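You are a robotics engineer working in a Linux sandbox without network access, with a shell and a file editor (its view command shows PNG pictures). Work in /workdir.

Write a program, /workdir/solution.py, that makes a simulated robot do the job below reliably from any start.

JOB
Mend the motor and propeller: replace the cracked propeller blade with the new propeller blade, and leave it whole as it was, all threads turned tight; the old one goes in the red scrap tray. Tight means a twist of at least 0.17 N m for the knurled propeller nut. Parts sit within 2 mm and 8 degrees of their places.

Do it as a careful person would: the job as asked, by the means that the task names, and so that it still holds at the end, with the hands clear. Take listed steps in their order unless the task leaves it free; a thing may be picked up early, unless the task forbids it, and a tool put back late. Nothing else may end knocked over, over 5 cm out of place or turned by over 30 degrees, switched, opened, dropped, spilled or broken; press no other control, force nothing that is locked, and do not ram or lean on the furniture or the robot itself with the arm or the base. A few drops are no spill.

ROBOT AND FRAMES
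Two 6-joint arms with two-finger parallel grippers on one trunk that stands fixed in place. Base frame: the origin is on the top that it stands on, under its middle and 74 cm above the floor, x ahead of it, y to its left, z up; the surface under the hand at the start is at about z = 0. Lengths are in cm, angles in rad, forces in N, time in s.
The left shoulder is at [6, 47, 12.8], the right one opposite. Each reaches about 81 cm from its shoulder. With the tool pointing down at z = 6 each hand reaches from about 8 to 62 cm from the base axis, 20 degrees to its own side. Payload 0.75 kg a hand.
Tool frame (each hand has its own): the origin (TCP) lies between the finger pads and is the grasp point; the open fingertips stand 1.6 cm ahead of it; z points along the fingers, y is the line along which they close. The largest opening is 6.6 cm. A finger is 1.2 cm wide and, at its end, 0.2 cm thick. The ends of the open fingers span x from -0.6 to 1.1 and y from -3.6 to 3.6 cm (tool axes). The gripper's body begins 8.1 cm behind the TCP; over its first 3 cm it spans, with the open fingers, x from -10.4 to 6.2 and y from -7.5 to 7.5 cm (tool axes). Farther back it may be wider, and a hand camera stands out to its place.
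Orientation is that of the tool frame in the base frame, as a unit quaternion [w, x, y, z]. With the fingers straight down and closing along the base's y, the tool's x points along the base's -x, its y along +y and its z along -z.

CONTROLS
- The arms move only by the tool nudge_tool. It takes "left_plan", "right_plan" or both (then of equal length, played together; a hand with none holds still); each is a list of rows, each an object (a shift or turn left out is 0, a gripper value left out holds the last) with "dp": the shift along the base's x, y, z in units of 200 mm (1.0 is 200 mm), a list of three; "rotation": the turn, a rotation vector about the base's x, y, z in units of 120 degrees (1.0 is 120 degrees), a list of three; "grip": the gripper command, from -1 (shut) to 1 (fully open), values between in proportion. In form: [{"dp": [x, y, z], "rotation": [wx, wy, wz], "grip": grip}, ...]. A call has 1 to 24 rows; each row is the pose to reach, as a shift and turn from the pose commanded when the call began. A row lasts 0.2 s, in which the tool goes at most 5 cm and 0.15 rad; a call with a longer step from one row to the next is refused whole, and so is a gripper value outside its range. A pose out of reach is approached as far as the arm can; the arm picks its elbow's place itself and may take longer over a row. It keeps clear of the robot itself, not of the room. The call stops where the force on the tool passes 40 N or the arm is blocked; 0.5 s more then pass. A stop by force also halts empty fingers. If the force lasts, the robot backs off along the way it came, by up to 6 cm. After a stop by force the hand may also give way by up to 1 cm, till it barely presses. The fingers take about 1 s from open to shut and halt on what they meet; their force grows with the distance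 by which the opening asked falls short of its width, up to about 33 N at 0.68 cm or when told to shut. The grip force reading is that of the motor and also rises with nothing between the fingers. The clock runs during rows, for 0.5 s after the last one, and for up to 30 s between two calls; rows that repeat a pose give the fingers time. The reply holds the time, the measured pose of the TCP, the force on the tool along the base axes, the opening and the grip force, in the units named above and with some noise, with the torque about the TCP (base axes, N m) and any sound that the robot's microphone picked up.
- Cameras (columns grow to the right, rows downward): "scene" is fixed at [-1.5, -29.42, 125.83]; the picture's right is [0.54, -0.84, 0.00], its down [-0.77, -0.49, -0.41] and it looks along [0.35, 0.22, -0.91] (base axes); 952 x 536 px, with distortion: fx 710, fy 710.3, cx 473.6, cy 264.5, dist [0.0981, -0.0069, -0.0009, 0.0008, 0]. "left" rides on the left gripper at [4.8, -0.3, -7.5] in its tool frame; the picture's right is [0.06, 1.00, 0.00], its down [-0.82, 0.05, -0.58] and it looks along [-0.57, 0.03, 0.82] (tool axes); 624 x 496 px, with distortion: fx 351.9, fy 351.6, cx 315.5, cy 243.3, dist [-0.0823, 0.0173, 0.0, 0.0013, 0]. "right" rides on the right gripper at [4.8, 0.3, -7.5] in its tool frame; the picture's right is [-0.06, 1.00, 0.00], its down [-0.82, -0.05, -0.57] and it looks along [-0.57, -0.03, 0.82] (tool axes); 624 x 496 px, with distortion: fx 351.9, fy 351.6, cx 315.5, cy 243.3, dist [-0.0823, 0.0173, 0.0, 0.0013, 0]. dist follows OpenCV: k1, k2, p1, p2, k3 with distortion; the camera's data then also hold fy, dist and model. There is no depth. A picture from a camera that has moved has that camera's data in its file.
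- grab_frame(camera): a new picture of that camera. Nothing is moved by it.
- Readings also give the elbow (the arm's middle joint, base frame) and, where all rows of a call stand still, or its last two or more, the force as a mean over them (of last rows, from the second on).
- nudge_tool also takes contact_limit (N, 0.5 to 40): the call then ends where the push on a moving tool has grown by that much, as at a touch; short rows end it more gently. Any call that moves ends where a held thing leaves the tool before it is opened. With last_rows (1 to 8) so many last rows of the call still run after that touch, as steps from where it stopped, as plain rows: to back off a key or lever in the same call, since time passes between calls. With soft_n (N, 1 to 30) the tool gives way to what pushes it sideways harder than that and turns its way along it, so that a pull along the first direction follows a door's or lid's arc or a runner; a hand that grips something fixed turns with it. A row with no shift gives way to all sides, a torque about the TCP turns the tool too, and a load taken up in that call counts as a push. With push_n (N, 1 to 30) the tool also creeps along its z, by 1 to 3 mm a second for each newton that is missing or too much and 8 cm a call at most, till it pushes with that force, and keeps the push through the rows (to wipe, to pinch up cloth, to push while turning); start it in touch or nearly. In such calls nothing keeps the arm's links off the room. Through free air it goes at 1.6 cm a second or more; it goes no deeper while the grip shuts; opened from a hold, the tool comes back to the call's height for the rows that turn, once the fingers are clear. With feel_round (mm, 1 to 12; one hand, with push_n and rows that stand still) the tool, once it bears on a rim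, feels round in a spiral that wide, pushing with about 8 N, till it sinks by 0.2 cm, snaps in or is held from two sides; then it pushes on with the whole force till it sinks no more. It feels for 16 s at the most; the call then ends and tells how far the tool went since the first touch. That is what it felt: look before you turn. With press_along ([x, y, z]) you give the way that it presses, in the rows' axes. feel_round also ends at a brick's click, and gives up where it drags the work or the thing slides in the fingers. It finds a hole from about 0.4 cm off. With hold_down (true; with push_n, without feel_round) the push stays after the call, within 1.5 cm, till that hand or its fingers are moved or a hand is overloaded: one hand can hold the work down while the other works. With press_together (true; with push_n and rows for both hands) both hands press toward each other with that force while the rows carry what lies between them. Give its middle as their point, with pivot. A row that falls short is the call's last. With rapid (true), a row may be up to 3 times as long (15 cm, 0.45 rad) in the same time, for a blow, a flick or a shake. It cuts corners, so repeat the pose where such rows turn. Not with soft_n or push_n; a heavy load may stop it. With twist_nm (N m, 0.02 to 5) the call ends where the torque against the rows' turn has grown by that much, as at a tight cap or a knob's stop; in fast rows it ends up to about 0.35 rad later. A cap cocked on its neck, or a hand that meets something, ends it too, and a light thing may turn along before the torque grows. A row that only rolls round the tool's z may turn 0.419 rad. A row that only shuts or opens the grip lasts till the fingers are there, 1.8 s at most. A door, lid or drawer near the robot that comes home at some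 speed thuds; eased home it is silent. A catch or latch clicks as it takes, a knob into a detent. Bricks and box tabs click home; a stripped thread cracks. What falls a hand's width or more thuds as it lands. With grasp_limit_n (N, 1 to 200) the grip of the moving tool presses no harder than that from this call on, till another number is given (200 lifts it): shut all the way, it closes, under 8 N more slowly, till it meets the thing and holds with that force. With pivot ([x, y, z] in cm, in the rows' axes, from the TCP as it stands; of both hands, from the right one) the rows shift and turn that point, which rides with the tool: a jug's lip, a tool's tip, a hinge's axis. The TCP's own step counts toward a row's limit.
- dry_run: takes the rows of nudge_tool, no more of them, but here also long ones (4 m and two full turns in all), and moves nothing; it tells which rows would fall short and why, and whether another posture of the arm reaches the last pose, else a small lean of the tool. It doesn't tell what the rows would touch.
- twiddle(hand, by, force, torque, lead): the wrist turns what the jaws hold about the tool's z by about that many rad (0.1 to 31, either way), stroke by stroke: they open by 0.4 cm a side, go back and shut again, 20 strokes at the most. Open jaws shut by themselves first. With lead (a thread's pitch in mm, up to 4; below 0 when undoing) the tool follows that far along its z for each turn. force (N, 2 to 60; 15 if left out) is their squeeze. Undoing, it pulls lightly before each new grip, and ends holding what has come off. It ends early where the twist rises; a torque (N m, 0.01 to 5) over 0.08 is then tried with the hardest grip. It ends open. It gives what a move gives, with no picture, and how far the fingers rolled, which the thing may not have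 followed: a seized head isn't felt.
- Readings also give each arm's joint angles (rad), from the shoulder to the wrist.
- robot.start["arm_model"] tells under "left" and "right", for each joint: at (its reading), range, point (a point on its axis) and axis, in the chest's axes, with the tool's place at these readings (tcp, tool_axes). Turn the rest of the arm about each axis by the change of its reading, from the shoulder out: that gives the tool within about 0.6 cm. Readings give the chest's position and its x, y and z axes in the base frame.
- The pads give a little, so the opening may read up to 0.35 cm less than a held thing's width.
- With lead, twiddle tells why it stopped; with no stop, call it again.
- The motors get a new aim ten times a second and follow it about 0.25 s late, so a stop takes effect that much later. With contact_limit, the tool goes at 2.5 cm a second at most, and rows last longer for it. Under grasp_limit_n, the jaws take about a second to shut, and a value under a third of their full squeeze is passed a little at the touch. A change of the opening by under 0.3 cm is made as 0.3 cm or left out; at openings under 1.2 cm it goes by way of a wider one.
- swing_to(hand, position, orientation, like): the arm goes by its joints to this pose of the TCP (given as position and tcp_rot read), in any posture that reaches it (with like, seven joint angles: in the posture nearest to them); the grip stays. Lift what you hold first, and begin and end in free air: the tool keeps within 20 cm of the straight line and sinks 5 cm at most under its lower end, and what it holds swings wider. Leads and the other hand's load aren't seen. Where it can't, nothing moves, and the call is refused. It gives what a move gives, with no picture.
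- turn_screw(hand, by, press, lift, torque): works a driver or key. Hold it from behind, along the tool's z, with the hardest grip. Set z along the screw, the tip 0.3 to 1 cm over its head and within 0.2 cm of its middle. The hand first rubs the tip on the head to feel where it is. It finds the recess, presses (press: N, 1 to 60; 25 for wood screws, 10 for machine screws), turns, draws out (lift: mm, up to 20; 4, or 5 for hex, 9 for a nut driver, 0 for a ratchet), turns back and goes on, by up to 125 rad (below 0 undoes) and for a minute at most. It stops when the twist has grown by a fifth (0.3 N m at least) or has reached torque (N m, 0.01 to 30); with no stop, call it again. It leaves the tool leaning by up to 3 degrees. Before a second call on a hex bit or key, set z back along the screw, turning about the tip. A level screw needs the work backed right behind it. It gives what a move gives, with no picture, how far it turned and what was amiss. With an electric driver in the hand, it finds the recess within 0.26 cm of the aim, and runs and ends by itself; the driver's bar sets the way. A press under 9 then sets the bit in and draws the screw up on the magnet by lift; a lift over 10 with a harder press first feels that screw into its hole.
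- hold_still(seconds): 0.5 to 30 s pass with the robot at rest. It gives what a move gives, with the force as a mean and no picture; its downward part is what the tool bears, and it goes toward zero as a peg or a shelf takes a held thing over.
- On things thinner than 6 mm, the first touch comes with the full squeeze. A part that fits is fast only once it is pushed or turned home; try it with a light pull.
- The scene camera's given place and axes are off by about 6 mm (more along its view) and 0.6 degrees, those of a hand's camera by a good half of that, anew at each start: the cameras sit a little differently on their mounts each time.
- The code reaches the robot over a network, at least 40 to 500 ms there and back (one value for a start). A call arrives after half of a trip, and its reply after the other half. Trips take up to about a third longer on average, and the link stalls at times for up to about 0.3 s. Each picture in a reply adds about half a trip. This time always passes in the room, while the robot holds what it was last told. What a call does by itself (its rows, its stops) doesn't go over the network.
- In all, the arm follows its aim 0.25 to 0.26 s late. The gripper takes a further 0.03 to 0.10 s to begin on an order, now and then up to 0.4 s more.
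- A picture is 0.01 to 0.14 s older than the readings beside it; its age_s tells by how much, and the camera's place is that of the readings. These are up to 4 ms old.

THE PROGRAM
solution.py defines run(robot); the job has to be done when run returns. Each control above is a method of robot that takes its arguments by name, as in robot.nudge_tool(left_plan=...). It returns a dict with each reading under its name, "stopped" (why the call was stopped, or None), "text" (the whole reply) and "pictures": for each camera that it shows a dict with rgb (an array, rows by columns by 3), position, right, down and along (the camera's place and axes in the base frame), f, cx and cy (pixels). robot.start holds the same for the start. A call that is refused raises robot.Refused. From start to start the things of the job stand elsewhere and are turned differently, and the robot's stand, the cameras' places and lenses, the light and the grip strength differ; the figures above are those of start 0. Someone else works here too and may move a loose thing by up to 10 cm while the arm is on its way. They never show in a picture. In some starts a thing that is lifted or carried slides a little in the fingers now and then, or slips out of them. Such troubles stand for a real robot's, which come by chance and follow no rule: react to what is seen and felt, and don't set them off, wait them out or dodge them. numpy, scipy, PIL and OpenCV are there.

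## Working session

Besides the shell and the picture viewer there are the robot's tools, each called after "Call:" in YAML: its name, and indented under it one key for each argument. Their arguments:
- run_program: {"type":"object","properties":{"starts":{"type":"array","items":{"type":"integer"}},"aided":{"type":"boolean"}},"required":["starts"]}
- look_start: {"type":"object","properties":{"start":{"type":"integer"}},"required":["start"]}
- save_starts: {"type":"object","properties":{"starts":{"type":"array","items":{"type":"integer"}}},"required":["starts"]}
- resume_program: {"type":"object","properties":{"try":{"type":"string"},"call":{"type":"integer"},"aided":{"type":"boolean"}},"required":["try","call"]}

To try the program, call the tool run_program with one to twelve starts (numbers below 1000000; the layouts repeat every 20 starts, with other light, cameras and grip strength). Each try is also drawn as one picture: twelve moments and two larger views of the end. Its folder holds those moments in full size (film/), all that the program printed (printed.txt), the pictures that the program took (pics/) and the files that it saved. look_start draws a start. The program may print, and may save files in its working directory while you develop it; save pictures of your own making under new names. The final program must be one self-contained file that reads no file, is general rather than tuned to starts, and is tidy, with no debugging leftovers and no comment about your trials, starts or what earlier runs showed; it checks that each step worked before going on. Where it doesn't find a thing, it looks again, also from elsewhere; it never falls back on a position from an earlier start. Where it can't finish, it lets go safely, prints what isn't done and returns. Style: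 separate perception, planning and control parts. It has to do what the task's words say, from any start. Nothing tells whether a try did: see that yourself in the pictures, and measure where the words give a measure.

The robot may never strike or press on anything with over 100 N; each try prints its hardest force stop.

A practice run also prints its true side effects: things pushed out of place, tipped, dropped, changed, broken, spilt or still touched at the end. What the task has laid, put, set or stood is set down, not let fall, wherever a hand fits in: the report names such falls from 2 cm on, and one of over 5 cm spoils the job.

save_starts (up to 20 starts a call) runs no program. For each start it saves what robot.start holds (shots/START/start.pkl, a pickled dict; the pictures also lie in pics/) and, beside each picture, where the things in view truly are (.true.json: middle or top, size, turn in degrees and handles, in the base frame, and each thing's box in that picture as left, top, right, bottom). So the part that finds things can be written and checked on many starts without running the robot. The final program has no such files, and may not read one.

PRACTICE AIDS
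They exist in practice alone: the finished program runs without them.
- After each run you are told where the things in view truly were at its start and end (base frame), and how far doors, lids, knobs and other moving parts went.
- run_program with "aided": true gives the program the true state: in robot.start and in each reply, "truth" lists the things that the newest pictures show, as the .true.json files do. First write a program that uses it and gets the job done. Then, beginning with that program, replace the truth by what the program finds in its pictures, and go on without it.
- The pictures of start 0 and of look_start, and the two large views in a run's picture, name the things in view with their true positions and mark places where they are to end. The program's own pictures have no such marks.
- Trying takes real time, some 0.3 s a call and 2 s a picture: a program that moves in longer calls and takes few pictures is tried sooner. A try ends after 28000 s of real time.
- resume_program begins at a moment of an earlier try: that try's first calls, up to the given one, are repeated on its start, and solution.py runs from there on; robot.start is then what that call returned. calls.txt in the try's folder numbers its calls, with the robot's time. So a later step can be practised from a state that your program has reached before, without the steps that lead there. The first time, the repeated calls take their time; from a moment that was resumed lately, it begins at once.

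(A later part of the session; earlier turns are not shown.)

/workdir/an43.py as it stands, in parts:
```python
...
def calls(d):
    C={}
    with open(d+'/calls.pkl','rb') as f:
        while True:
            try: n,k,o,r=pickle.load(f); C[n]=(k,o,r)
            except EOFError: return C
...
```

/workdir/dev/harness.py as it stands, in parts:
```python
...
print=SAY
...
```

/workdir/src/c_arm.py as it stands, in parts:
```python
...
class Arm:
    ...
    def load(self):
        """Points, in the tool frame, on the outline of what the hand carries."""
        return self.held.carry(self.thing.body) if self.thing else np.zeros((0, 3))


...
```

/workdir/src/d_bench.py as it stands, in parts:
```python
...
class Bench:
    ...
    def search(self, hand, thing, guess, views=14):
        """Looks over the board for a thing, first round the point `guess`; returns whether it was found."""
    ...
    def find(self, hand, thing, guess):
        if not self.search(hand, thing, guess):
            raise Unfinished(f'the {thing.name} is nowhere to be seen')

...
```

```bash
cd /workdir; cat src/b3_things.py src/b4_plan.py
```

```text
# ---------------------------------------------------------------------------
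# Perception: the things
# ---------------------------------------------------------------------------
def ring(inner, outer):
    return np.vstack([circle(radius, 0, 36)[:-1] for radius in np.linspace(inner, outer, 4)])


class Disc:
    """A turned part; its origin is the middle of its foot.

    seat is the foot's height on the motor, profile its (radius, height) pairs, bite the fingertips' height on it.
    """
    origin = 0.0
    middle = 0.0
    least = 0.45
    yaws = [0.0]
    leeway = (0.3, 0.3, 0.03, 0.2, 0.2, 0.01)

    def __init__(self, name, colour, seat, profile, bore, bite, width):
        self.name, self.colour, self.seat, self.profile = name, colour, seat, profile
        self.bore, self.bite, self.width = bore, bite, width
        self.radius, self.height = profile[0][0], profile[-1][1]
        self.narrowest, self.opening = 0.88 * width - 0.03, min(width + 2.0, OPEN)
        self.face = min(self.height, 2.0)
        self.marks = [(ring(bore + 0.12, self.radius - 0.15), colour), (ring(self.radius + 0.4, self.radius + 1.0), is_floor)]
        if bore:
            self.marks.append((ring(0, bore - 0.2), lambda tone: 1 - 0.7 * colour(tone)))
        self.body = np.vstack([circle(self.radius, self.height, 12), [[0, 0, self.height]]])

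    def outline(self, eye):
        spacing = 0.08 * self.radius
        edges = [silhouette(self.profile, eye, spacing)]
        if self.bore:
            edges.append(along(circle(self.bore, self.height), 0.1))
        return [(*edge, any_edge) for edge in edges]

    def is_at(self, picture, pose):
        return picture.share(pose.carry(ring(self.bore + 0.15, self.radius - 0.15) + self.face * UP), self.colour) > 0.5

    def grasp(self, pose, yaw, dip):
        return pinching(pose.p + self.bite * UP, tool_facing(yaw, dip))


class Knob(Disc):
    """A part that is held close to the tool's axis, so that a roll of the wrist turns it in place."""

    def grasp(self, pose, yaw, dip=90 * DEG, inset=0.1):
        """The axis runs along the pads' edge; inset is how far from it, toward their middle, the part is held."""
        return Pose(pose.p + (self.bite + PINCH[2]) * UP + inset * heading(yaw), tool_facing(yaw, dip))


class Blade:
    """A propeller blade; its origin is the upper end of the hole in its root, x points to the tip."""
    SHAPE = ((1.2, 0.55), (2.3, 0.73), (4.5, 1.09), (6.9, 1.0), (8.4, 0.9), (9.15, 0.78), (10.15, 0.3))
    TWIST = turn([22 * DEG, 0, 0])      # of the foil at its neck
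    origin = 0.87
    middle = 3.5
    height = 1.0
    narrowest, width = 0.88, 1.03
    face = 0.5
    least = 0.4
    yaws = np.arange(0, 360, 4) * DEG
    leeway = (0.3, 0.3, 0.03, 0.2, 0.5, 3)
    opening = 2.8

    def __init__(self, name):
        self.name = name
        side = np.array([[x, -y, -0.36] for x, y in self.SHAPE])
        self.shape = np.vstack([side, side[::-1] * [1, -1, 1]])
        self.body = along(np.vstack([[-0.6, -0.55, 0], self.shape * [1, 1, 0], [-0.6, 0.55, 0]]), 1.0)[0]
        strip = lambda start, end, *sides: np.array([[x, y, 0] for x in np.linspace(start, end, 24) for y in sides])
        self.marks = [(strip(-0.3, 8.7, -0.3, 0.3), is_black), (strip(9.3, 9.9, -0.2, 0.2), is_yellow),
                      (np.vstack([strip(0, 10, -1.8, 1.8), strip(-1.5, -1.0, 0), strip(10.7, 11.2, 0)]), is_floor)]

    @staticmethod
    def root_outline(eye):
        return [(*along(oblong(1.75, 1.1, 0, 0.275), 0.1, 0.15), any_edge),
                (*along(oblong(0.42, 0.42, 0), 0.05, 0.1), any_edge)]

    def outline(self, eye):
        tip = self.shape[self.shape[:, 0] >= self.SHAPE[-3][0]]
        points, directions = along(self.shape, 0.25)
        foil = (points[:, 0] > 2) & (points[:, 0] < tip[0, 0] - 0.2)
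        return self.root_outline(eye) + [(points[foil], directions[foil], darker_edge),
                                         (*along(np.vstack([tip, tip[:1]]), 0.15, 0.1), edge_of(is_yellow))]

    def is_at(self, picture, pose):
        return picture.share(pose.carry(self.marks[1][0] - 0.6 * UP), is_yellow) > 0.25

    @staticmethod
    def grasp(pose, out, below, dip):
        return pinching(pose.p + out * heading(pose.yaw) - below * UP, tool_facing(pose.yaw, dip))


class BladeEnd(Blade):
    """The outer half of a blade, which is near the floor even where the root has come to lie on something."""
    OUT = 6.3                           # how far its origin is from the blade's own
    ROOT = level([-OUT, 0, 0])
    middle = 1.0
    height = 2.5
    width = 1.8
    opening = 3.2

    def __init__(self):
        super().__init__('end of the blade')
        self.body = self.ROOT.carry(self.body)
        self.marks = [(self.ROOT.carry(points[points[:, 0] > 5]), colour) for points, colour in self.marks]

    def outline(self, eye):
        return [(self.ROOT.carry(points[points[:, 0] > 5]), directions[points[:, 0] > 5], test)
                for points, directions, test in super().outline(eye)[-2:]]


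class Tray:
    """The scrap tray; its origin is the middle of its foot, x runs along it."""
    name = 'scrap tray'
    LENGTH, WIDTH, FLOOR = 14.5, 8.5, 0.4
    origin = 0.0
    middle = 0.0
    face = 2.2
    least = 0.55
    yaws = np.arange(0, 180, 4) * DEG
    leeway = (0.5, 0.5, 0.03, 0.2, 0.2, 4)

    def __init__(self):
        rim = lambda extra: along(oblong(self.LENGTH + 2 * extra, self.WIDTH + 2 * extra, self.face), 0.5)[0]
        self.body = rim(0)
        self.marks = [(np.vstack([rim(-0.5), rim(-1.2)]), is_red), (rim(0.9), lambda tone: 1 - is_red(tone))]

    def outline(self, eye):
        points, directions = along(oblong(self.LENGTH, self.WIDTH, self.face), 0.3, 1.0)
        far = ((eye - points) * np.cross(directions, UP)).sum(1) < 0.5
        return [(points[far], directions[far], edge_of(is_red))]

    def is_at(self, picture, pose):
        return all(picture.share(pose.carry(points), colour) > 0.7 for points, colour in self.marks)


SPINNER = Knob('spinner', is_orange, 10.85, ((2.47, 0), (2.47, 0.8), (2.4, 1.6), (2.22, 2.4), (1.95, 3.1), (1.63, 3.7),
                                             (1.26, 4.2), (0.88, 4.6), (0.55, 4.85), (0.05, 5.0)), 0, 0.5, 4.9)
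NUT = Knob('nut', is_steel, 12.0, ((1.23, 0), (1.23, 1.1)), 0.455, 0.15, 2.35)
WASHER = Disc('washer', is_brass, 11.4, ((0.88, 0), (0.88, 0.6)), 0.45, 0.1, 1.6)
BACK_PLATE = Disc('back plate', is_white, 10.5, ((2.5, 0), (2.5, 0.4), (2.1, 0.9)), 0.42, 0.0, 4.88)
HUB_PLATE = Disc('hub plate', is_blue, 9.8, ((2.2, 0), (2.2, 0.7)), 0.44, 0.2, 4.28)
OLD_BLADE, NEW_BLADE, BLADE_END, TRAY = Blade('cracked blade'), Blade('new blade'), BladeEnd(), Tray()


def spot(picture, thing, middle, half, foot):
    """The pose within ±half of `middle` where the picture's colours match the thing best, and how well (0 to 1)."""
    size = max(np.linalg.norm(points[:, :2], axis=1).max() for points, _ in thing.marks)
    cell = np.clip(size / 14, 0.1, 0.25)
    reach = int(size / cell) + 1
    points, tone, shown = picture.plan_view(at_height(middle, foot + thing.face), half + reach * cell, cell)
    shown = (shown & (points[..., 0] < BOARD[1] + 2.5)).astype(np.float32)
    layers = [(colour(tone) * shown).astype(np.float32) for _, colour in thing.marks]
    best = 0, None
    for yaw in thing.yaws:
        score = 1
        for (marks, _), layer in zip(thing.marks, layers):
            columns, rows = np.round((marks @ yawed(yaw).T)[:, :2] / cell).astype(int).T + reach
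            kernel = np.zeros((2 * reach + 1,) * 2, np.float32)
            np.add.at(kernel, (rows, columns), 1 / len(marks))
            mean = lambda values: cv2.filter2D(values, -1, kernel)[reach:-reach, reach:-reach]
            seen = mean(shown)
            score = score * mean(layer) / np.maximum(seen, 0.6) * (0.9 + 0.1 * seen)
        if score.max() > best[0]:
            place = points[reach:-reach, reach:-reach].reshape(-1, 3)[score.argmax()]
            best = score.max(), level(at_height(place, foot + thing.origin), yaw)
    return best


def locate(picture, outline, pose, span, yaw_span=0.0):
    """The level shift and turn of `pose`, within ±span and ±yaw_span, at which the picture shows the outline best."""
    edges = outline(pose.inverse().carry(picture.camera.p))
    pixel = np.linalg.norm(picture.camera.p - pose.p) / picture.focal[0]
    size = max(np.abs(points[:, :2]).max() for points, _, _ in edges)
    grid = lambda span, step: np.linspace(-span, span, 2 * int(np.ceil(span / step)) + 1)
    shifts = np.stack(np.meshgrid(grid(span, 1.5 * pixel), grid(span, 1.5 * pixel), [0.0]), -1).reshape(-1, 3)
    best = -1, pose
    for yaw in grid(yaw_span, 2 * pixel / size):
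        R, score = yawed(yaw) @ pose.R, 0
        for points, directions, test in edges:
            points = pose.p + points @ R.T
            normals = unit(picture.project(points + 1e-3 * directions @ R.T) - picture.project(points))[:, ::-1] * [-1, 1]
            pixels = picture.project(points + shifts[:, None])
            inner, outer = (picture.tone(picture.colours(pixels + k * normals)) for k in (-1.5, 1.5))
            liking = test(inner, outer) * (1 + ramp(np.linalg.norm(inner - outer, axis=0), 0, 1))
            score = score + (liking * picture.shows(pixels)).sum(1) / np.sqrt(len(points))
        if score.max() > best[0]:
            best = score.max(), Pose(pose.p + shifts[score.argmax()], R)
    return best[1]


def fit_pose(picture, outline, pose, leeway, reaches=(4, 3, 2)):
    """A thing's pose from its outline, starting from `pose`; leeway is in cm and degrees, in the thing's axes."""
    leeway = np.array(leeway) * np.repeat([1, DEG], 3)
    moved = lambda x: pose @ Pose(leeway[:3] * x[:3], turn(leeway[3:] * x[3:]))
    x, _, agreeing = fit_outline(picture, outline, lambda x: moved(x).inverse() @ picture.camera, 6, reaches)
    return moved(x), agreeing


def find_lying(picture, thing, guess, half, floor_under):
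    """The pose of a lying thing within ±half of `guess`, or None; floor_under(thing, pose) is the height it lies at."""
    floor = floor_under(thing, guess)
    score, pose = spot(picture, thing, guess.p, half, floor)
    if pose is not None and floor_under(thing, pose) != floor:
        score, pose = spot(picture, thing, pose.p, 3, floor_under(thing, pose))
    if score < thing.least:
        return None
    pose = locate(picture, thing.outline, pose, 0.4, 3 * DEG * (len(thing.yaws) > 1))
    pose = fit_pose(picture, thing.outline, pose, thing.leeway)[0]
    return level(pose.p, pose.yaw)


def hub_outline(eye):
    """Rim, slot walls and pins; the origin lies on the axis at the hub's top, x runs along a slot."""
    rim = circle(2.15, -0.03, 180)
    edges = [along(rim[10:51], 0.15), along(rim[130:171], 0.15)]
    edges += [along([[0.37, 0.64, 0], [2.1, 0.64, 0]], 0.1, 0.15), along([[2.1, -0.64, 0], [0.37, -0.64, 0]], 0.1, 0.15)]
    pins = [along(circle(0.135, 0) + PIN * heading(k * 120 * DEG), 0.04) for k in range(3)]
    return [(*edge, any_edge) for edge in edges] + [(*edge, lighter_edge) for edge in pins]


def shaft_outline(eye):
    """The shaft's flat end; the origin is its middle."""
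    return [(*along(circle(0.305, 0), 0.05), any_edge)]


# ---------------------------------------------------------------------------
# Planning
# ---------------------------------------------------------------------------
def hand_body(width):
    """Points, in the tool frame, on the outside of a hand with this opening."""
    fingers = [[x, side * (width / 2 + out), z] for side in (1, -1)
               for z, thickness, ends in ((1.6, 0.3, (-0.2, 0.9)), (0.0, 0.9, (-0.7, 1.2)), (-2.5, 2.0, (-1.6, 1.6)),
                                          (-6.0, 4.2, (-2.0, 2.0)))
               for x in ends for out in (0, thickness)]
    palm = [[x, y, -8.1] for x in np.linspace(-11, 6.2, 8) for y in np.linspace(-7.5, 7.5, 7) if abs(y) < 4 or abs(x) < 4.5]
    camera = [[x, y, -6.3] for x in (3.0, 5.0, 7.0) for y in (-2.2, 0, 2.2)]
    return np.array(fingers + palm + camera)


def best_of(options, merit, fit):
    """The option of the highest merit among those that are fit."""
    for option in sorted(options, key=merit, reverse=True):
        if fit(option):
            return option
    raise NoRoom('there is no room for the hand')


class Layout:
    """What stands where, and the places and ways that follow from it."""

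    def __init__(self):
        self.slot = np.pi           # bearing of the blade that is to be replaced
        self.gap = False            # whether its slot is empty
        self.motor_top = SPINNER.seat + SPINNER.height
        self.places = {}            # poses of the things that lie on the board

    @property
    def blades(self):
        """The bearings of the blades on the hub."""
        return self.slot + np.array([120, 240] if self.gap else [0, 120, 240]) * DEG

    def note(self, thing, pose):
        self.places[thing] = level(pose.p, pose.yaw if len(thing.yaws) > 1 else 0.0)

    def in_tray(self, points):
        return TRAY in self.places and np.all(
            np.abs(self.places[TRAY].inverse().carry(points)[..., :2]) < [TRAY.LENGTH / 2, TRAY.WIDTH / 2])

    def floor_under(self, thing, pose):
        """The height of what the thing lies on: tray, board or table."""
        place = pose.carry([thing.middle, 0, 0])
        if thing is not TRAY and self.in_tray(place):
            return BOARD_TOP + TRAY.FLOOR
        return BOARD_TOP * float(BOARD[0] < place[0] < BOARD[1] and abs(place[1]) < BOARD[2])

    def obstacles(self, hand, ignore=None):
        """Points on the upper outlines of all that may be in this hand's way."""
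        blades = [level(PIN * heading(angle) + 9.9 * UP, angle).carry(NEW_BLADE.body) for angle in self.blades]
        rig = [along(oblong(10, 12, 3.2), 1.0)[0], circle(2.5, self.motor_top - 1.5, 12), [self.motor_top * UP]]
        robot = [hand.rig.inverse().carry(circle(5, 9, 16)), hand.other.pose.carry(hand_body(hand.other.width))]
        things = [pose.carry(thing.body) for thing, pose in self.places.items() if thing is not ignore]
        return np.vstack(rig + blades + robot + things)

    def room(self, points, obstacles, above=0.8):
        """The least level distance from the points to an obstacle that they do not clear by `above`."""
        gaps = np.linalg.norm(points[:, None, :2] - obstacles[:, :2], axis=2)
        return np.where(points[:, None, 2] < obstacles[:, 2] + above, gaps, 99).min()

    def route(self, hand, goal):
        """The lowest pair of poses, over the hand and over the goal, between which the hand can swing."""
        obstacles, body = self.obstacles(hand), np.vstack([hand_body(hand.width), hand.load])
        for height in np.arange(5, self.motor_top + 5):
            ends = [hand.within_reach(pose.shifted(max(height - pose.carry(PINCH)[2], 0) * UP)) for pose in (hand.pose, goal)]
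            first, last = map(hand.posture_for, ends)
            way = (hand.pose_at(first + share * (last - first)) for share in np.linspace(0.05, 0.95, 19))
            if all(self.room(pose.carry(body), obstacles, 1.3) > 2.5 for pose in way):
                break
        return ends

    def lies_free(self, hand, blade):
        """Whether a blade is known to lie in the tray, or with its root clear of all that it could be leaning on."""
        if blade not in self.places:
            return False
        body = self.places[blade].carry(blade.body)
        return self.in_tray(body) or self.room(body[blade.body[:, 0] < 2.5] - 2 * UP, self.obstacles(hand, blade)) > 1.5

    def way_out(self, hand, tool):
        """The shift of a blade, with the fingers at its outer half, that gives it the most room."""
        obstacles, end = self.obstacles(hand, BLADE_END), self.places[BLADE_END]
        fingers, body = tool.carry(hand_body(BLADE_END.width)), end.carry(BLADE_END.body) - 2 * UP
        shifts = [far * heading(end.yaw + turned * DEG) for far in (2, 3, 4, 5, 6) for turned in range(-90, 91, 15)]
        return best_of(shifts, lambda shift: min(self.room(body + shift, obstacles), 2.2) - 0.05 * np.linalg.norm(shift),
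                       lambda shift: hand.reaches(tool.shifted(shift)) and all(
                           self.room(fingers + share * shift, obstacles) > 0.7 for share in np.linspace(0.2, 1, 5)))

    def grasp_for(self, hand, thing, options):
        """The first of these sets of arguments for thing.grasp that leaves the hand room."""
        obstacles, body, pose = self.obstacles(hand, thing), hand_body(thing.opening), self.places[thing]
        room = lambda option: self.room(thing.grasp(pose, *option).carry(body), obstacles)
        return best_of(options, lambda option: min(room(option), 1.2) - 0.02 * options.index(option),
                       lambda option: room(option) > 0.4 and hand.reaches(thing.grasp(pose, *option)))

    def parking(self, hand, yaw):
        """The tool's pose that sets the carried thing on a free spot on the hand's side of the motor, far ones first."""
        obstacles, body, side = self.obstacles(hand), hand_body(hand.thing.opening), np.sign(hand.shoulder[1])
        edge = hand.thing.width / 2 + 1.5
        tools = [level([x, side * y, BOARD_TOP + hand.thing.origin], yaw) @ hand.held.inverse()
                 for x in np.arange(BOARD[0] + edge, 10) for y in np.arange(BOARD[2] - edge, 9, -1)]

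        def merit(tool):
            fingers = self.room(tool.carry(body), obstacles)
            beside = self.room(tool.carry(hand.load) - 3 * UP, obstacles)
            return min(fingers, beside - 0.5, 2.0) - 0.01 * np.linalg.norm(tool.p[:2] - [BOARD[0], side * BOARD[2]])
        on_board = lambda x, y, _: BOARD[0] + 1.2 < x and abs(y) < BOARD[2] - 1.2
        return best_of(tools, merit, lambda tool: all(on_board(*point) for point in tool.carry(hand.load)) and hand.reaches(tool))

    def scrapping(self, hand):
        """The tool's pose at which the carried blade lies in the tray."""
        obstacles, body = self.obstacles(hand), np.vstack([hand_body(OLD_BLADE.opening), hand.load])
        tools = [self.places[TRAY] @ level(np.zeros(3), end)
                 @ level([shift - 4.8, side, TRAY.FLOOR + OLD_BLADE.origin], slant) @ hand.held.inverse()
                 for end in (0, np.pi) for shift in (-0.6, 0, 0.6) for side in (-1, 0, 1) for slant in (-0.1, 0, 0.1)]

        def merit(tool):
            leaning = hand.within_reach(tool)
            lean = np.linalg.norm(turn_of(leaning.R @ tool.R.T))
            return min(self.room(leaning.carry(body), obstacles), 1.3) - 3 * lean - 0.01 * np.linalg.norm(tool.p - hand.shoulder)
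        return hand.within_reach(best_of(tools, merit, lambda tool: hand.reaches(hand.within_reach(tool))))

    def laying(self, hand, poses, taker, grasp):
        """The tool's pose that lays the carried blade at one of these poses, from where `taker` can lift it by this grasp."""
        obstacles, body = self.obstacles(hand), hand_body(NEW_BLADE.opening)
        tools = lambda pose: (pose @ hand.held.inverse(), NEW_BLADE.grasp(pose, *grasp))

        def merit(index):
            points = np.vstack([tool.carry(body) for tool in tools(poses[index])] + [poses[index].carry(NEW_BLADE.body)])
            return min(self.room(points, obstacles), 2.2) - 0.001 * index
        best = best_of(range(len(poses)), merit,
                       lambda index: all(arm.reaches(tool, 0.07) for arm, tool in zip((hand, taker), tools(poses[index]))))
        return tools(poses[best])[0]

    def hand_over(self, hand, grasp):
        """Lays the blade on the board's near left, where both hands reach it."""
        poses = [level([BOARD[0] + x, y, BOARD_TOP + NEW_BLADE.origin], yaw * DEG)
                 for y in np.arange(7, 15) for x in np.arange(2.5, 7) for yaw in (45, 60)]
        return self.laying(hand, poses, hand.other, grasp)

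    def store(self, hand, grasp):
        """Lays the blade on the table before the board's right half, well away from the propeller."""
        poses = [level([BOARD[0] - x, -y, NEW_BLADE.origin], -90 * DEG) for x in (4, 5) for y in np.arange(13, 26)]
        return self.laying(hand, poses, hand, grasp)

    def stations(self, hand, guess):
        """Poses from which the hand's camera sees the board and the table by it, those that show `guess` first."""
        views = [(np.array([x, y, 0]), yaw) for yaw in (0, np.pi / 2, -np.pi / 2, np.pi)
                 for x in np.arange(-22, 21, 6) for y in np.arange(-30, 31, 7.5)]
        obstacles, body, used = self.obstacles(hand), np.vstack([hand_body(hand.width), hand.load]), []
        for place, yaw in sorted(views, key=lambda view: np.linalg.norm(view[0][:2] - guess[:2])):
            pose = pinching(place - 4 * heading(yaw) + (self.motor_top + 3) * UP, tool_facing(yaw))
            if (all(np.linalg.norm(place - other) > 8 for other in used) and hand.reaches(pose)
                    and self.room(pose.carry(body), obstacles, 1.5) > 3):
                used.append(place)
                yield place, pose
```

```bash
cd /workdir; ls runs | tail -12; cat cl.py; python3 cl.py 069_start138 236-256 right; grep -rhi "left the tool\|leaves\|slip" runs/0[3-6]*/calls.txt | cut -c1-260 | head -20
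```

```text
065_start122
066_start122
067_start122
068_start122
069_start132
069_start133
069_start134
069_start135
069_start136
069_start137
069_start138
069_start139
import pickle,sys,glob,numpy as np
d=glob.glob(f'runs/{sys.argv[1]}*')[0]; a,b=map(int,sys.argv[2].split('-')); side=sys.argv[3] if len(sys.argv)>3 else 'right'
with open(d+'/calls.pkl','rb') as f:
    while True:
        try: n,k,o,r=pickle.load(f)
        except EOFError: break
        if a<=n<=b: print(n,k[:5],o or '',f"t{r['t']:.0f}",r[side+'_position'],'q6',r[side+'_joint angles'][-1],'F',r[side+'_ft_force'],'M',r[side+'_moment'],'w',r[side+'_gripper_width'],r[side+'_grasp_force'],(r.get('stopped') or '')[:50])
236 nudge  t340 [32.2, -26.38, 3.01] q6 1.538 F [-2.7, -0.6, 3.6] M [0.06, -0.23, -0.03] w 4.88 33.0 
237 nudge  t341 [32.2, -26.38, 3.01] q6 1.536 F [0.3, -0.5, 7.9] M [-0.05, -0.05, -0.03] w 4.88 32.9 
238 nudge  t342 [32.14, -26.38, 3.02] q6 1.539 F [-1.1, -1.7, 9.3] M [0.0, -0.05, 0.07] w 6.52 0.0 
239 nudge  t343 [31.76, -26.65, 5.33] q6 1.555 F [-1.2, 0.7, -4.1] M [0.11, -0.11, -0.03] w 6.59 0.1 
240 nudge  t344 [31.45, -26.93, 11.15] q6 1.595 F [-0.1, 0.4, -4.4] M [0.07, -0.1, -0.03] w 6.59 0.1 
241 nudge  t347 [33.11, -7.55, 15.86] q6 2.007 F [-6.4, -7.8, -3.1] M [0.12, -0.09, -0.01] w 6.28 0.0 
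243 nudge  t348 [33.32, -7.21, 12.01] q6 1.986 F [1.0, 0.4, 3.0] M [-0.18, 0.06, 0.0] w 6.28 0.1 
244 nudge  t349 [33.32, -7.21, 11.94] q6 1.981 F [2.9, 4.6, 0.7] M [-0.1, 0.04, 0.04] w 6.28 0.0 
245 nudge  t350 [33.32, -7.3, 11.81] q6 1.981 F [4.0, 5.1, 1.8] M [-0.13, 0.07, 0.05] w 6.28 0.0 
246 nudge  t351 [33.41, -7.37, 11.75] q6 1.981 F [3.4, 4.9, 2.2] M [-0.1, 0.14, 0.01] w 6.28 0.0 
247 nudge  t353 [33.38, -7.42, 11.71] q6 1.979 F [1.9, 1.6, 0.7] M [-0.08, 0.13, 0.04] w 4.28 32.9 
248 nudge  t355 [33.39, -7.68, 14.26] q6 1.997 F [0.8, 1.9, 0.9] M [-0.1, -0.03, 0.02] w 0.65 32.5 stopped in row 6 (right hand): the held thing left
249 nudge  t356 [33.38, -7.94, 15.6] q6 2.009 F [-6.9, -6.3, -16.0] M [0.08, -0.16, -0.03] w 0.65 32.8 
250 nudge  t358 [28.47, -14.42, 17.39] q6 1.981 F [-1.2, -1.4, -0.4] M [0.01, 0.05, -0.01] w 0.0 25.8 stopped in row 5 (right hand): the held thing left
251 nudge  t360 [28.48, -14.42, 17.4] q6 1.981 F [-0.5, 0.3, 0.5] M [0.0, 0.06, 0.01] w 0.0 25.5 
252 nudge  t362 [28.49, -14.34, 17.4] q6 1.977 F [1.1, 2.3, 1.9] M [-0.15, 0.07, 0.02] w 6.3 0.1 
253 nudge  t363 [28.43, -14.46, 20.78] q6 1.997 F [0.3, 0.0, -5.1] M [0.1, -0.03, 0.0] w 6.61 0.0 
254 nudge  t365 [25.53, -14.38, 17.87] q6 1.058 F [4.3, 7.0, 2.6] M [-0.11, 0.13, -0.01] w 6.61 0.0 
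256 nudge  t367 [19.48, -7.29, 17.47] q6 1.269 F [-1.7, -7.6, -2.6] M [0.11, -0.06, -0.04] w 6.61 0.1 
```

```bash
cd /workdir; cat dev/harness.py; cat body_slips.py; cat src/a_base.py src/a_dims.py
```

```text
import pickle,base64,sys,traceback,time,builtins
np.set_printoptions(suppress=True,linewidth=220,precision=2)
def ypr(R): return Rotation.from_matrix(R).as_euler('ZYX',degrees=True).round(1)
def LOG(*a,**k):
    with open('log.txt','a') as f: builtins.print(*[np.round(x,2) if isinstance(x,(float,np.floating)) else x for x in a],file=f,**k)
def SAY(*a): LOG(*a); builtins.print(*a)
print=SAY
class Proxy:
    def __init__(s,robot,n=0): s._r=robot; s.n=n; s.start=robot.start; s.Refused=robot.Refused; s.last=robot.start; s.truth=robot.start.get('truth'); s.t=0; s.pics=0
    def __getattr__(s,k):
        f=getattr(s._r,k)
        def g(**kw):
            s.n+=1; r=f(**kw)
            if r.get('truth'): s.truth=r['truth']
            if 't' in r: s.last=r; s.t=r['t']
            if k=='grab_frame': s.pics+=1
            else:
                with open('calls.pkl','ab') as fl: pickle.dump((s.n,k,{a:b for a,b in kw.items() if not a.endswith('plan')},{a:b for a,b in r.items() if a not in('text','pictures','truth')}),fl)
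            if r.get('stopped'): (LOG if 'torque' in r['stopped'] else SAY)('  STOP',s.n,r['stopped'][:80])
            if r.get('heard'): (LOG if r['heard'] in('pop','snap') else SAY)('  HEARD',s.n,r['heard'])
            ex=[l for l in r['text'].split('\n') if not l.startswith(('left','right','chest','t:','truth','taken','heard','stops so')) and l.strip()]
            if ex and not r.get('stopped'): LOG('  TEXT',s.n,'|'.join(ex)[:300])
            return r
        return g
    def __reduce__(s): return (type(None),())
def truth(job,*keys,out=LOG):
    T=job.right.robot.truth or []; ax=getattr(job,'true_axis',np.zeros(3)); o=''
    for t in T:
        if "centre" in t and any(k in t["name"] for k in keys): o+=f" | {t['name'].replace('propeller ','')[-7:]} {np.array(t['centre'])-ax} y{t.get('yaw'):.0f} t{t.get('tilt')}"
    if T: out('   T',o)
def _wrap(cls,name,after):
    f=getattr(cls,name); static=isinstance(cls.__dict__[name],staticmethod)
    def g(*a,**k):
        r=f(*a,**k); after(r,*a,**k); return r
    setattr(cls,name,staticmethod(g) if static else g)
_look=Hand.look
def _look2(h,*a,**k):
    q=h.q.copy(); p=h.pose.p; P=_look(h,*a,**k)
    d={k:v for k,v in P.__dict__.items() if k not in('rgb','clear','camera')}
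    d.update(camera=tuple(P.camera),tool=tuple(h.pose),width=h.width,truth=h.robot.truth,n=h.robot.n,k=h.robot.pics,side=h.side,creep=h.chain.pose(h.q).p-h.chain.pose(q).p,jump=h.pose.p-p,held=h.held and tuple(h.held),thing=h.thing and h.thing.name)
    with open('looks.pkl','ab') as f: pickle.dump(d,f)
    if np.linalg.norm(d['jump'])>0.5: LOG('  ',h.robot.n,'jump',d['jump'],P.agreeing)
    return P
Hand.look=_look2
_wrap(Arm,'grip',lambda r,h,w: w==0 and LOG('  ',h.robot.n,'grip',h.side[0],h.width))
_wrap(Arm,'ease',lambda r,h,p,*a,**k: LOG('  ',h.robot.n,'ease',r,'err',h.pose.p-p,'push',h.push,'thing' if h.thing else 'pinch',h.carried.p if h.thing else h.pinch))
_wrap(Arm,'anchor',lambda r,h: h.robot.n>6 and SAY('  ',h.robot.n,'ANCHOR',h.side))
_wrap(Arm,'settle',lambda r,h,p,*a,**k: np.linalg.norm(h.pose.p-p.p)<0.3 or LOG('  ',h.robot.n,'UNSETTLED',h.pose.p-p.p,h.force))
_wrap(Arm,'roll',lambda r,h,a,**k: a==0.1 and LOG('  ',h.robot.n,'twist',h.q[5],h.moment[2]))
_wrap(Arm,'bear_down',lambda r,h,f: LOG('  ',h.robot.n,'bear',f,h.force))
_wrap(Bench,'see',lambda r,j,h,t,g,half: LOG('  ',h.robot.n,'see',t.name,half,r and (r.p,round(np.degrees(r.yaw)))))
_wrap(Bench,'feel_floor',lambda r,h,t,p,tool: LOG('  ',h.robot.n,'floor',r))
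_wrap(Job,'find_on_motor',lambda r,j,t,z: LOG('  ',j.right.robot.n,'on motor',t.name,r and r.p))
_wrap(Job,'find_hub',lambda r,j,P: LOG('  ',j.right.robot.n,'hub',j.hub.p,np.degrees(j.hub.yaw)))
_wrap(Job,'check_held',lambda r,j,P: LOG('  ',j.right.robot.n,'held',j.right.held.p,ypr(j.right.carried.R),'shaft',j.shaft))
_wrap(Job,'look_down',lambda r,j,*a: LOG('  ',j.right.robot.n,'blades',np.degrees(r)))
_wrap(Job,'screw_on',lambda r,j: LOG('   nut turn',j.nut_turn))
def _things(): return {t.name:t for t in globals().values() if isinstance(t,(Disc,Blade,Tray))}
def _pack(o):
    if isinstance(o,(Hand,Chain,Job,Layout)): return ('obj',type(o).__name__,{k:_pack(v) for k,v in o.__dict__.items() if k not in('robot','other')})
    if isinstance(o,(Disc,Blade,Tray)): return ('part',o.name)
    if isinstance(o,Pose): return ('pose',tuple(o))
    if type(o) is dict: return ('dict',[(_pack(k),_pack(v)) for k,v in o.items()])
    return ('raw',o)
def _unpack(d,robot):
    if d[0]=='raw': return d[1]
    if d[0]=='pose': return Pose(*d[1])
    if d[0]=='part': return _things()[d[1]]
    if d[0]=='dict': return {_unpack(k,robot):_unpack(v,robot) for k,v in d[1]}
    o=object.__new__(globals()[d[1]]); o.__dict__.update({k:_unpack(v,robot) for k,v in d[2].items()}); o.robot=robot; return o
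def checkpoint(job,k):
    pickle.dump((job.right.robot.n,k,_pack(job)),open(f'cp_{k}.pkl','wb'))
def begin(robot):
    if 'STATE' in globals() and robot.start['t']>0:
        n,k,d=pickle.loads(base64.b64decode(STATE)); job=_unpack(d,Proxy(robot,n)); job.left.other,job.right.other=job.right,job.left; return job,k
    job=Job(Proxy(robot))
    for t in robot.start.get('truth') or []:
        if t['name']=='motor stand': job.true_axis=np.r_[t['centre'][:2],0]
    return job,0
def drive(robot,stop=99,after=None):
    job,first=begin(robot); r=job.right.robot
    for k,(name,step) in enumerate(job.steps()):
        if k<first or k>=stop: continue
        checkpoint(job,k); LOG(f'[{k}] {name} #{r.n} t{r.t:.0f} p{r.pics}')
        try: job.attempt(step)
        except Exception as e:
            SAY('FAILED',k,r.n,repr(e),'|'.join(f'{f.name}:{f.lineno}' for f in traceback.extract_tb(e.__traceback__))); return job
        if after: after(job,k)
    checkpoint(job,min(stop,len(job.steps()))); SAY(f'END #{r.n} t{r.t:.0f} p{r.pics}')
    return job
_spot=spot
def spot(P,t,*a):
    r=_spot(P,t,*a)
    if r[0]<0.75: LOG('     spot',t.name,float(r[0]),r[1] and r[1].p)
    return r
_wrap(Picture,'share',lambda r,P,pts,col: 0.2<r<0.8 and LOG('     share',col.__name__,float(r)))
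_rec=Job.recover
def _rec2(job):
    for h in (job.left,job.right):
        if h.thing: SAY('   lost',h.thing.name,h.carried.p,h.width,'#',h.robot.n)
    _rec(job); truth(job,'blade','plate','washer','nut','orange')
Job.recover=_rec2
_play=Arm.play
_rng=np.random.default_rng(int(time.time()*1000)%100000)
_st={'thing':None,'left':None}
def _play2(h,poses,width=None,**o):
    if h.thing is not _st['thing']:
        _st['thing']=h.thing; _st['left']=int(_rng.integers(2,45)) if h.thing and _rng.random()<(0.3 if isinstance(h.thing,Blade) else 0.45) else None
    if h.thing and _st['left'] is not None:
        if len(poses)>_st['left'] and not o:
            k=_st['left']; _st['left']=None
            _play(h,poses[:k+1]); t=h.thing; w=h.width; c=h.carried.p
            h.thing=None; _play(h,[h.aim],min(w+1.2,OPEN)); _play(h,[h.aim],0); h.thing=t
            SAY('DROP',t.name,c,'#',h.robot.n,'w',h.width)
            if h.width<EMPTY: raise Mishap('a part has slipped out of the fingers')
            return _play(h,poses[k+1:],width,**o)
        _st['left']=max(_st['left']-len(poses),0)
    return _play(h,poses,width,**o)
Arm.play=_play2
def _rec3(job):
    names=[h.thing.name.split()[-1] if not isinstance(h.thing,Blade) else 'blade' for h in (job.left,job.right) if h.thing]
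    try: _rec(job)
    finally: names and truth(job,*[{'spinner':'orange'}.get(n,n) for n in names],out=SAY)
Job.recover=_rec3
def run(robot):
    drive(robot,99,lambda job,k: truth(job,'ller blade','propeller hub','bell','stator') if k in (2,9,11,13,16,21) else None)
"""Replaces the cracked blade of a model propeller.

The right hand takes the propeller apart and builds it up again; the left hand
holds the motor bell against pulling and twisting and fetches the new blade.
All places are found with the hand cameras and are given in the rig frame: its
origin lies on the table under the motor's axis, its axes run along the board.
Lengths are in cm, angles in rad, forces in N.
"""
from collections import namedtuple
from itertools import islice

import cv2
import numpy as np
from scipy.spatial.transform import Rotation

# ---------------------------------------------------------------------------
# Geometry
# ---------------------------------------------------------------------------
DEG = np.pi / 180
UP = np.array([0.0, 0.0, 1.0])


def turn(vector):
    return Rotation.from_rotvec(vector).as_matrix()


def turn_of(matrix):
    return Rotation.from_matrix(matrix).as_rotvec()


def yawed(angle):
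    return turn([0, 0, angle])


def heading(angle):
    return np.array([np.cos(angle), np.sin(angle), 0.0])


def bearing(vector):
    return np.arctan2(vector[1], vector[0])


def wrapped(angle):
    return (angle + np.pi) % (2 * np.pi) - np.pi


def unit(vector):
    return vector / (np.linalg.norm(vector, axis=-1, keepdims=True) + 1e-12)


def at_height(place, z):
    return np.array([place[0], place[1], z])


def ramp(value, zero, one):
    """0 at `zero`, 1 at `one`, level beyond."""
    return np.clip((value - zero) / (one - zero), 0, 1)


def tool_facing(yaw, dip=90 * DEG):
    """Tool axes with the fingers pointing `dip` below the bearing `yaw`."""
    return yawed(yaw) @ turn([0, dip - np.pi / 2, 0]) @ np.diag([-1.0, 1.0, -1.0])


class Pose(namedtuple('Pose', 'p R')):
    """A place and axes."""

    def __matmul__(self, other):
        return Pose(self.p + self.R @ other.p, self.R @ other.R)

    def inverse(self):
        return Pose(-self.R.T @ self.p, self.R.T)

    def shifted(self, shift):
        return Pose(self.p + shift, self.R)

    def carry(self, points):
        return self.p + np.asarray(points) @ self.R.T

    @property
    def yaw(self):
        return bearing(self.R[:, 0])


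def level(place, yaw=0.0):
    return Pose(np.array(place, float), yawed(yaw))


def between(start, end, length, angle):
    """Poses that lead straight from start to end in steps no longer than this length and angle."""
    shift, spin = end.p - start.p, turn_of(end.R @ start.R.T)
    count = int(max(np.linalg.norm(shift) / length, np.linalg.norm(spin) / angle)) + 1
    return [Pose(start.p + shift * k / count, turn(spin * k / count) @ start.R) for k in range(1, count + 1)]


class Unfinished(Exception):
    """A step of the job cannot be done."""


class NoRoom(Unfinished):
    """A hand cannot get to where it is needed."""


class Mishap(Exception):
    """A step of the job has gone wrong and is worth another try."""


# ---------------------------------------------------------------------------
# Dimensions
# ---------------------------------------------------------------------------
FINGER = np.array([[-1.574, 0.403, -2.5], [-0.101, -0.017, 1.472], [0.875, 0.032, 1.602], [1.551, 1.775, -2.0]])
PINCH = np.array([0.33, 0.0, 1.55])     # the middle between the fingertips, in the tool frame
CORNER = FINGER[2] * [1, 0, 1]          # the same for their corners on the camera's side
EMPTY, OPEN = 0.07, 6.6                 # the fingers' openings with nothing between them
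BOARD = (-13.0, 21.0, 28.0)             # near edge, far edge, half width
BOARD_TOP = 1.2
BELL_WIDTH, SHAFT_WIDTH = 4.1, 0.7      # as the fingers read them
HUB_TOP = 9.8
SHAFT_TOP = 13.0
PIN = 1.36                              # a blade pin's distance from the axis
THREAD_LEAD = 0.15 / (2 * np.pi)        # cm a radian
THREAD_TURN = 38.0                      # how far the nut turns from the shaft's end to its seat
STROKE = 5.2                            # how far the wrist turns the nut at a time
TIGHT = 0.31                            # N m at the wrist: the nut's 0.17 with room for friction and noise
PROBES = (0, 0, 0.08, -0.08, 0.16, -0.16)   # shifts along the line of sight at which a fit is tried


def pinching(point, R):
    """The tool's pose with the middle between the fingertips at `point`."""
    return Pose(point - R @ PINCH, R)
```

```bash
cd /workdir; cat > an48.py <<'E'
import pickle,sys,glob,numpy as np
for d in sorted(glob.glob('runs/0[4-6]*')):
    try: f=open(d+'/calls.pkl','rb')
    except Exception: continue
    prev=None
    while True:
        try: n,k,o,r=pickle.load(f)
        except EOFError: break
        s=r.get('stopped') or ''
        if 'left the' in s or 'held' in s:
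            side='right' if 'right hand' in s else 'left'
            print(d[5:],n,side,'w',prev and prev[side+'_gripper_width'],'->',r[side+'_gripper_width'],'z',r[side+'_position'][2],s[:120] if n<0 else s[s.find(':'):][:90])
        prev=r
E
python3 an48.py | grep -v "^069\|^06[4-8]" | head -50; python3 an48.py | grep "^069" | head -30
```

```text
043_start5 245 right w 1.03 -> 0.0 z 12.71 : the held thing left the tool; the commanded pose is now the measured one
046_start0 263 right w 1.24 -> 0.0 z 5.87 : the held thing left the tool; the commanded pose is now the measured one
048_start5 365 right w 1.03 -> 0.0 z 13.2 : the held thing left the tool; the commanded pose is now the measured one
049_start30 28 left w 1.01 -> 0.0 z 6.01 : the held thing left the tool; the commanded pose is now the measured one
052_start59 224 right w 1.68 -> 0.0 z 5.76 : the held thing left the tool; the commanded pose is now the measured one
052_start59 323 right w 0.0 -> 0.0 z 5.91 : the held thing left the tool; the commanded pose is now the measured one
054_start112 625 right w 0.0 -> 0.0 z 14.19 : the held thing left the tool; the commanded pose is now the measured one
054_start115 306 right w 1.27 -> 0.21 z 11.73 : the held thing left the tool; the commanded pose is now the measured one
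069_start138 248 right w 4.28 -> 0.65 z 14.26 : the held thing left the tool; the commanded pose is now the measured one
069_start138 250 right w 0.65 -> 0.0 z 17.39 : the held thing left the tool; the commanded pose is now the measured one
069_start139 70 right w 1.1 -> 0.0 z 13.5 : the held thing left the tool; the commanded pose is now the measured one
```

```bash
cd /workdir; cat > an49.py <<'E'
import re,glob,numpy as np,collections
D=collections.defaultdict(list)
for d in sorted(glob.glob('runs/05[2-9]*')+glob.glob('runs/06[0-3]*')):
    try: L=open(d+'/log.txt').read().split('\n')
    except Exception: continue
    step=None;k=0
    for l in L:
        m=re.match(r'\[(\d+)\]',l)
        if m: step=int(m[1]);k=0
        m=re.search(r'ease (\w+) err .* push ([-\d.]+) thing \[(.*)\]',l)
        if m:
            z=float(m[3].split()[2]); D[step,k].append((z,d[5:])); k+=1
for key in sorted(D):
    z=np.array([a for a,b in D[key]])
    if len(z)>8:
        med=np.median(z); print(key,len(z),'med %.2f sd %.2f'%(med,z.std()),[(round(a-med,2),b) for a,b in D[key] if abs(a-med)>0.3][:6])
E
python3 an49.py
```

```text
Traceback (most recent call last):
  File "/workdir/an49.py", line 13, in <module>
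    for key in sorted(D):
               ~~~~~~^^^
TypeError: '<' not supported between instances of 'NoneType' and 'int'
```

```bash
cd /workdir; sed -i 's/step=None/step=-1/' an49.py; python3 an49.py
```

```text
(2, 0) 27 med 2.07 sd 0.13 []
(2, 1) 27 med 0.88 sd 0.10 []
(5, 0) 27 med 1.43 sd 0.09 []
(6, 0) 27 med 1.49 sd 0.11 []
(7, 0) 26 med 1.34 sd 0.08 []
(8, 0) 27 med 1.35 sd 0.11 [(np.float64(0.36), '063_start127')]
(9, 0) 27 med 1.19 sd 0.07 []
(11, 0) 26 med 2.76 sd 0.20 [(np.float64(-0.33), '052_start101'), (np.float64(0.79), '058_start115')]
(13, 0) 26 med 10.27 sd 0.14 [(np.float64(0.42), '054_start111'), (np.float64(0.33), '063_start123'), (np.float64(0.45), '063_start128')]
(14, 0) 26 med 12.23 sd 0.18 [(np.float64(-0.3), '052_start51')]
(14, 1) 26 med 9.91 sd 0.04 []
(15, 0) 26 med 12.38 sd 0.09 []
(15, 1) 26 med 10.57 sd 0.04 []
(16, 0) 26 med 12.35 sd 0.13 [(np.float64(-0.34), '063_start126')]
(16, 1) 26 med 11.50 sd 0.04 []
(18, 0) 27 med 12.74 sd 0.04 []
(21, 0) 27 med 10.96 sd 0.14 [(np.float64(0.34), '052_start107')]
(21, 1) 27 med 10.73 sd 0.14 [(np.float64(0.46), '052_start107')]
```

```bash
cd /workdir; for t in nut washer "hub plate" "back plate" spinner "new blade" "cracked blade" "scrap tray"; do echo "== $t"; grep -h -A1 "spot $t" runs/05[2-9]*/log.txt runs/06[0-3]*/log.txt | grep -B1 "see $t .* (array" | grep spot | sed "s/.*spot $t //" | awk '{print $1}' | sort -n | head -12 | tr '\n' ' '; echo; done
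```

```text
== nut
0.7 0.71 0.74 
== washer

== hub plate

== back plate

== spinner
0.49 
== new blade
0.42 0.53 0.55 0.57 0.58 0.6 0.69 0.72 0.72 0.72 0.73 0.73 
== cracked blade
0.4 0.42 0.42 0.66 0.71 
== scrap tray
```

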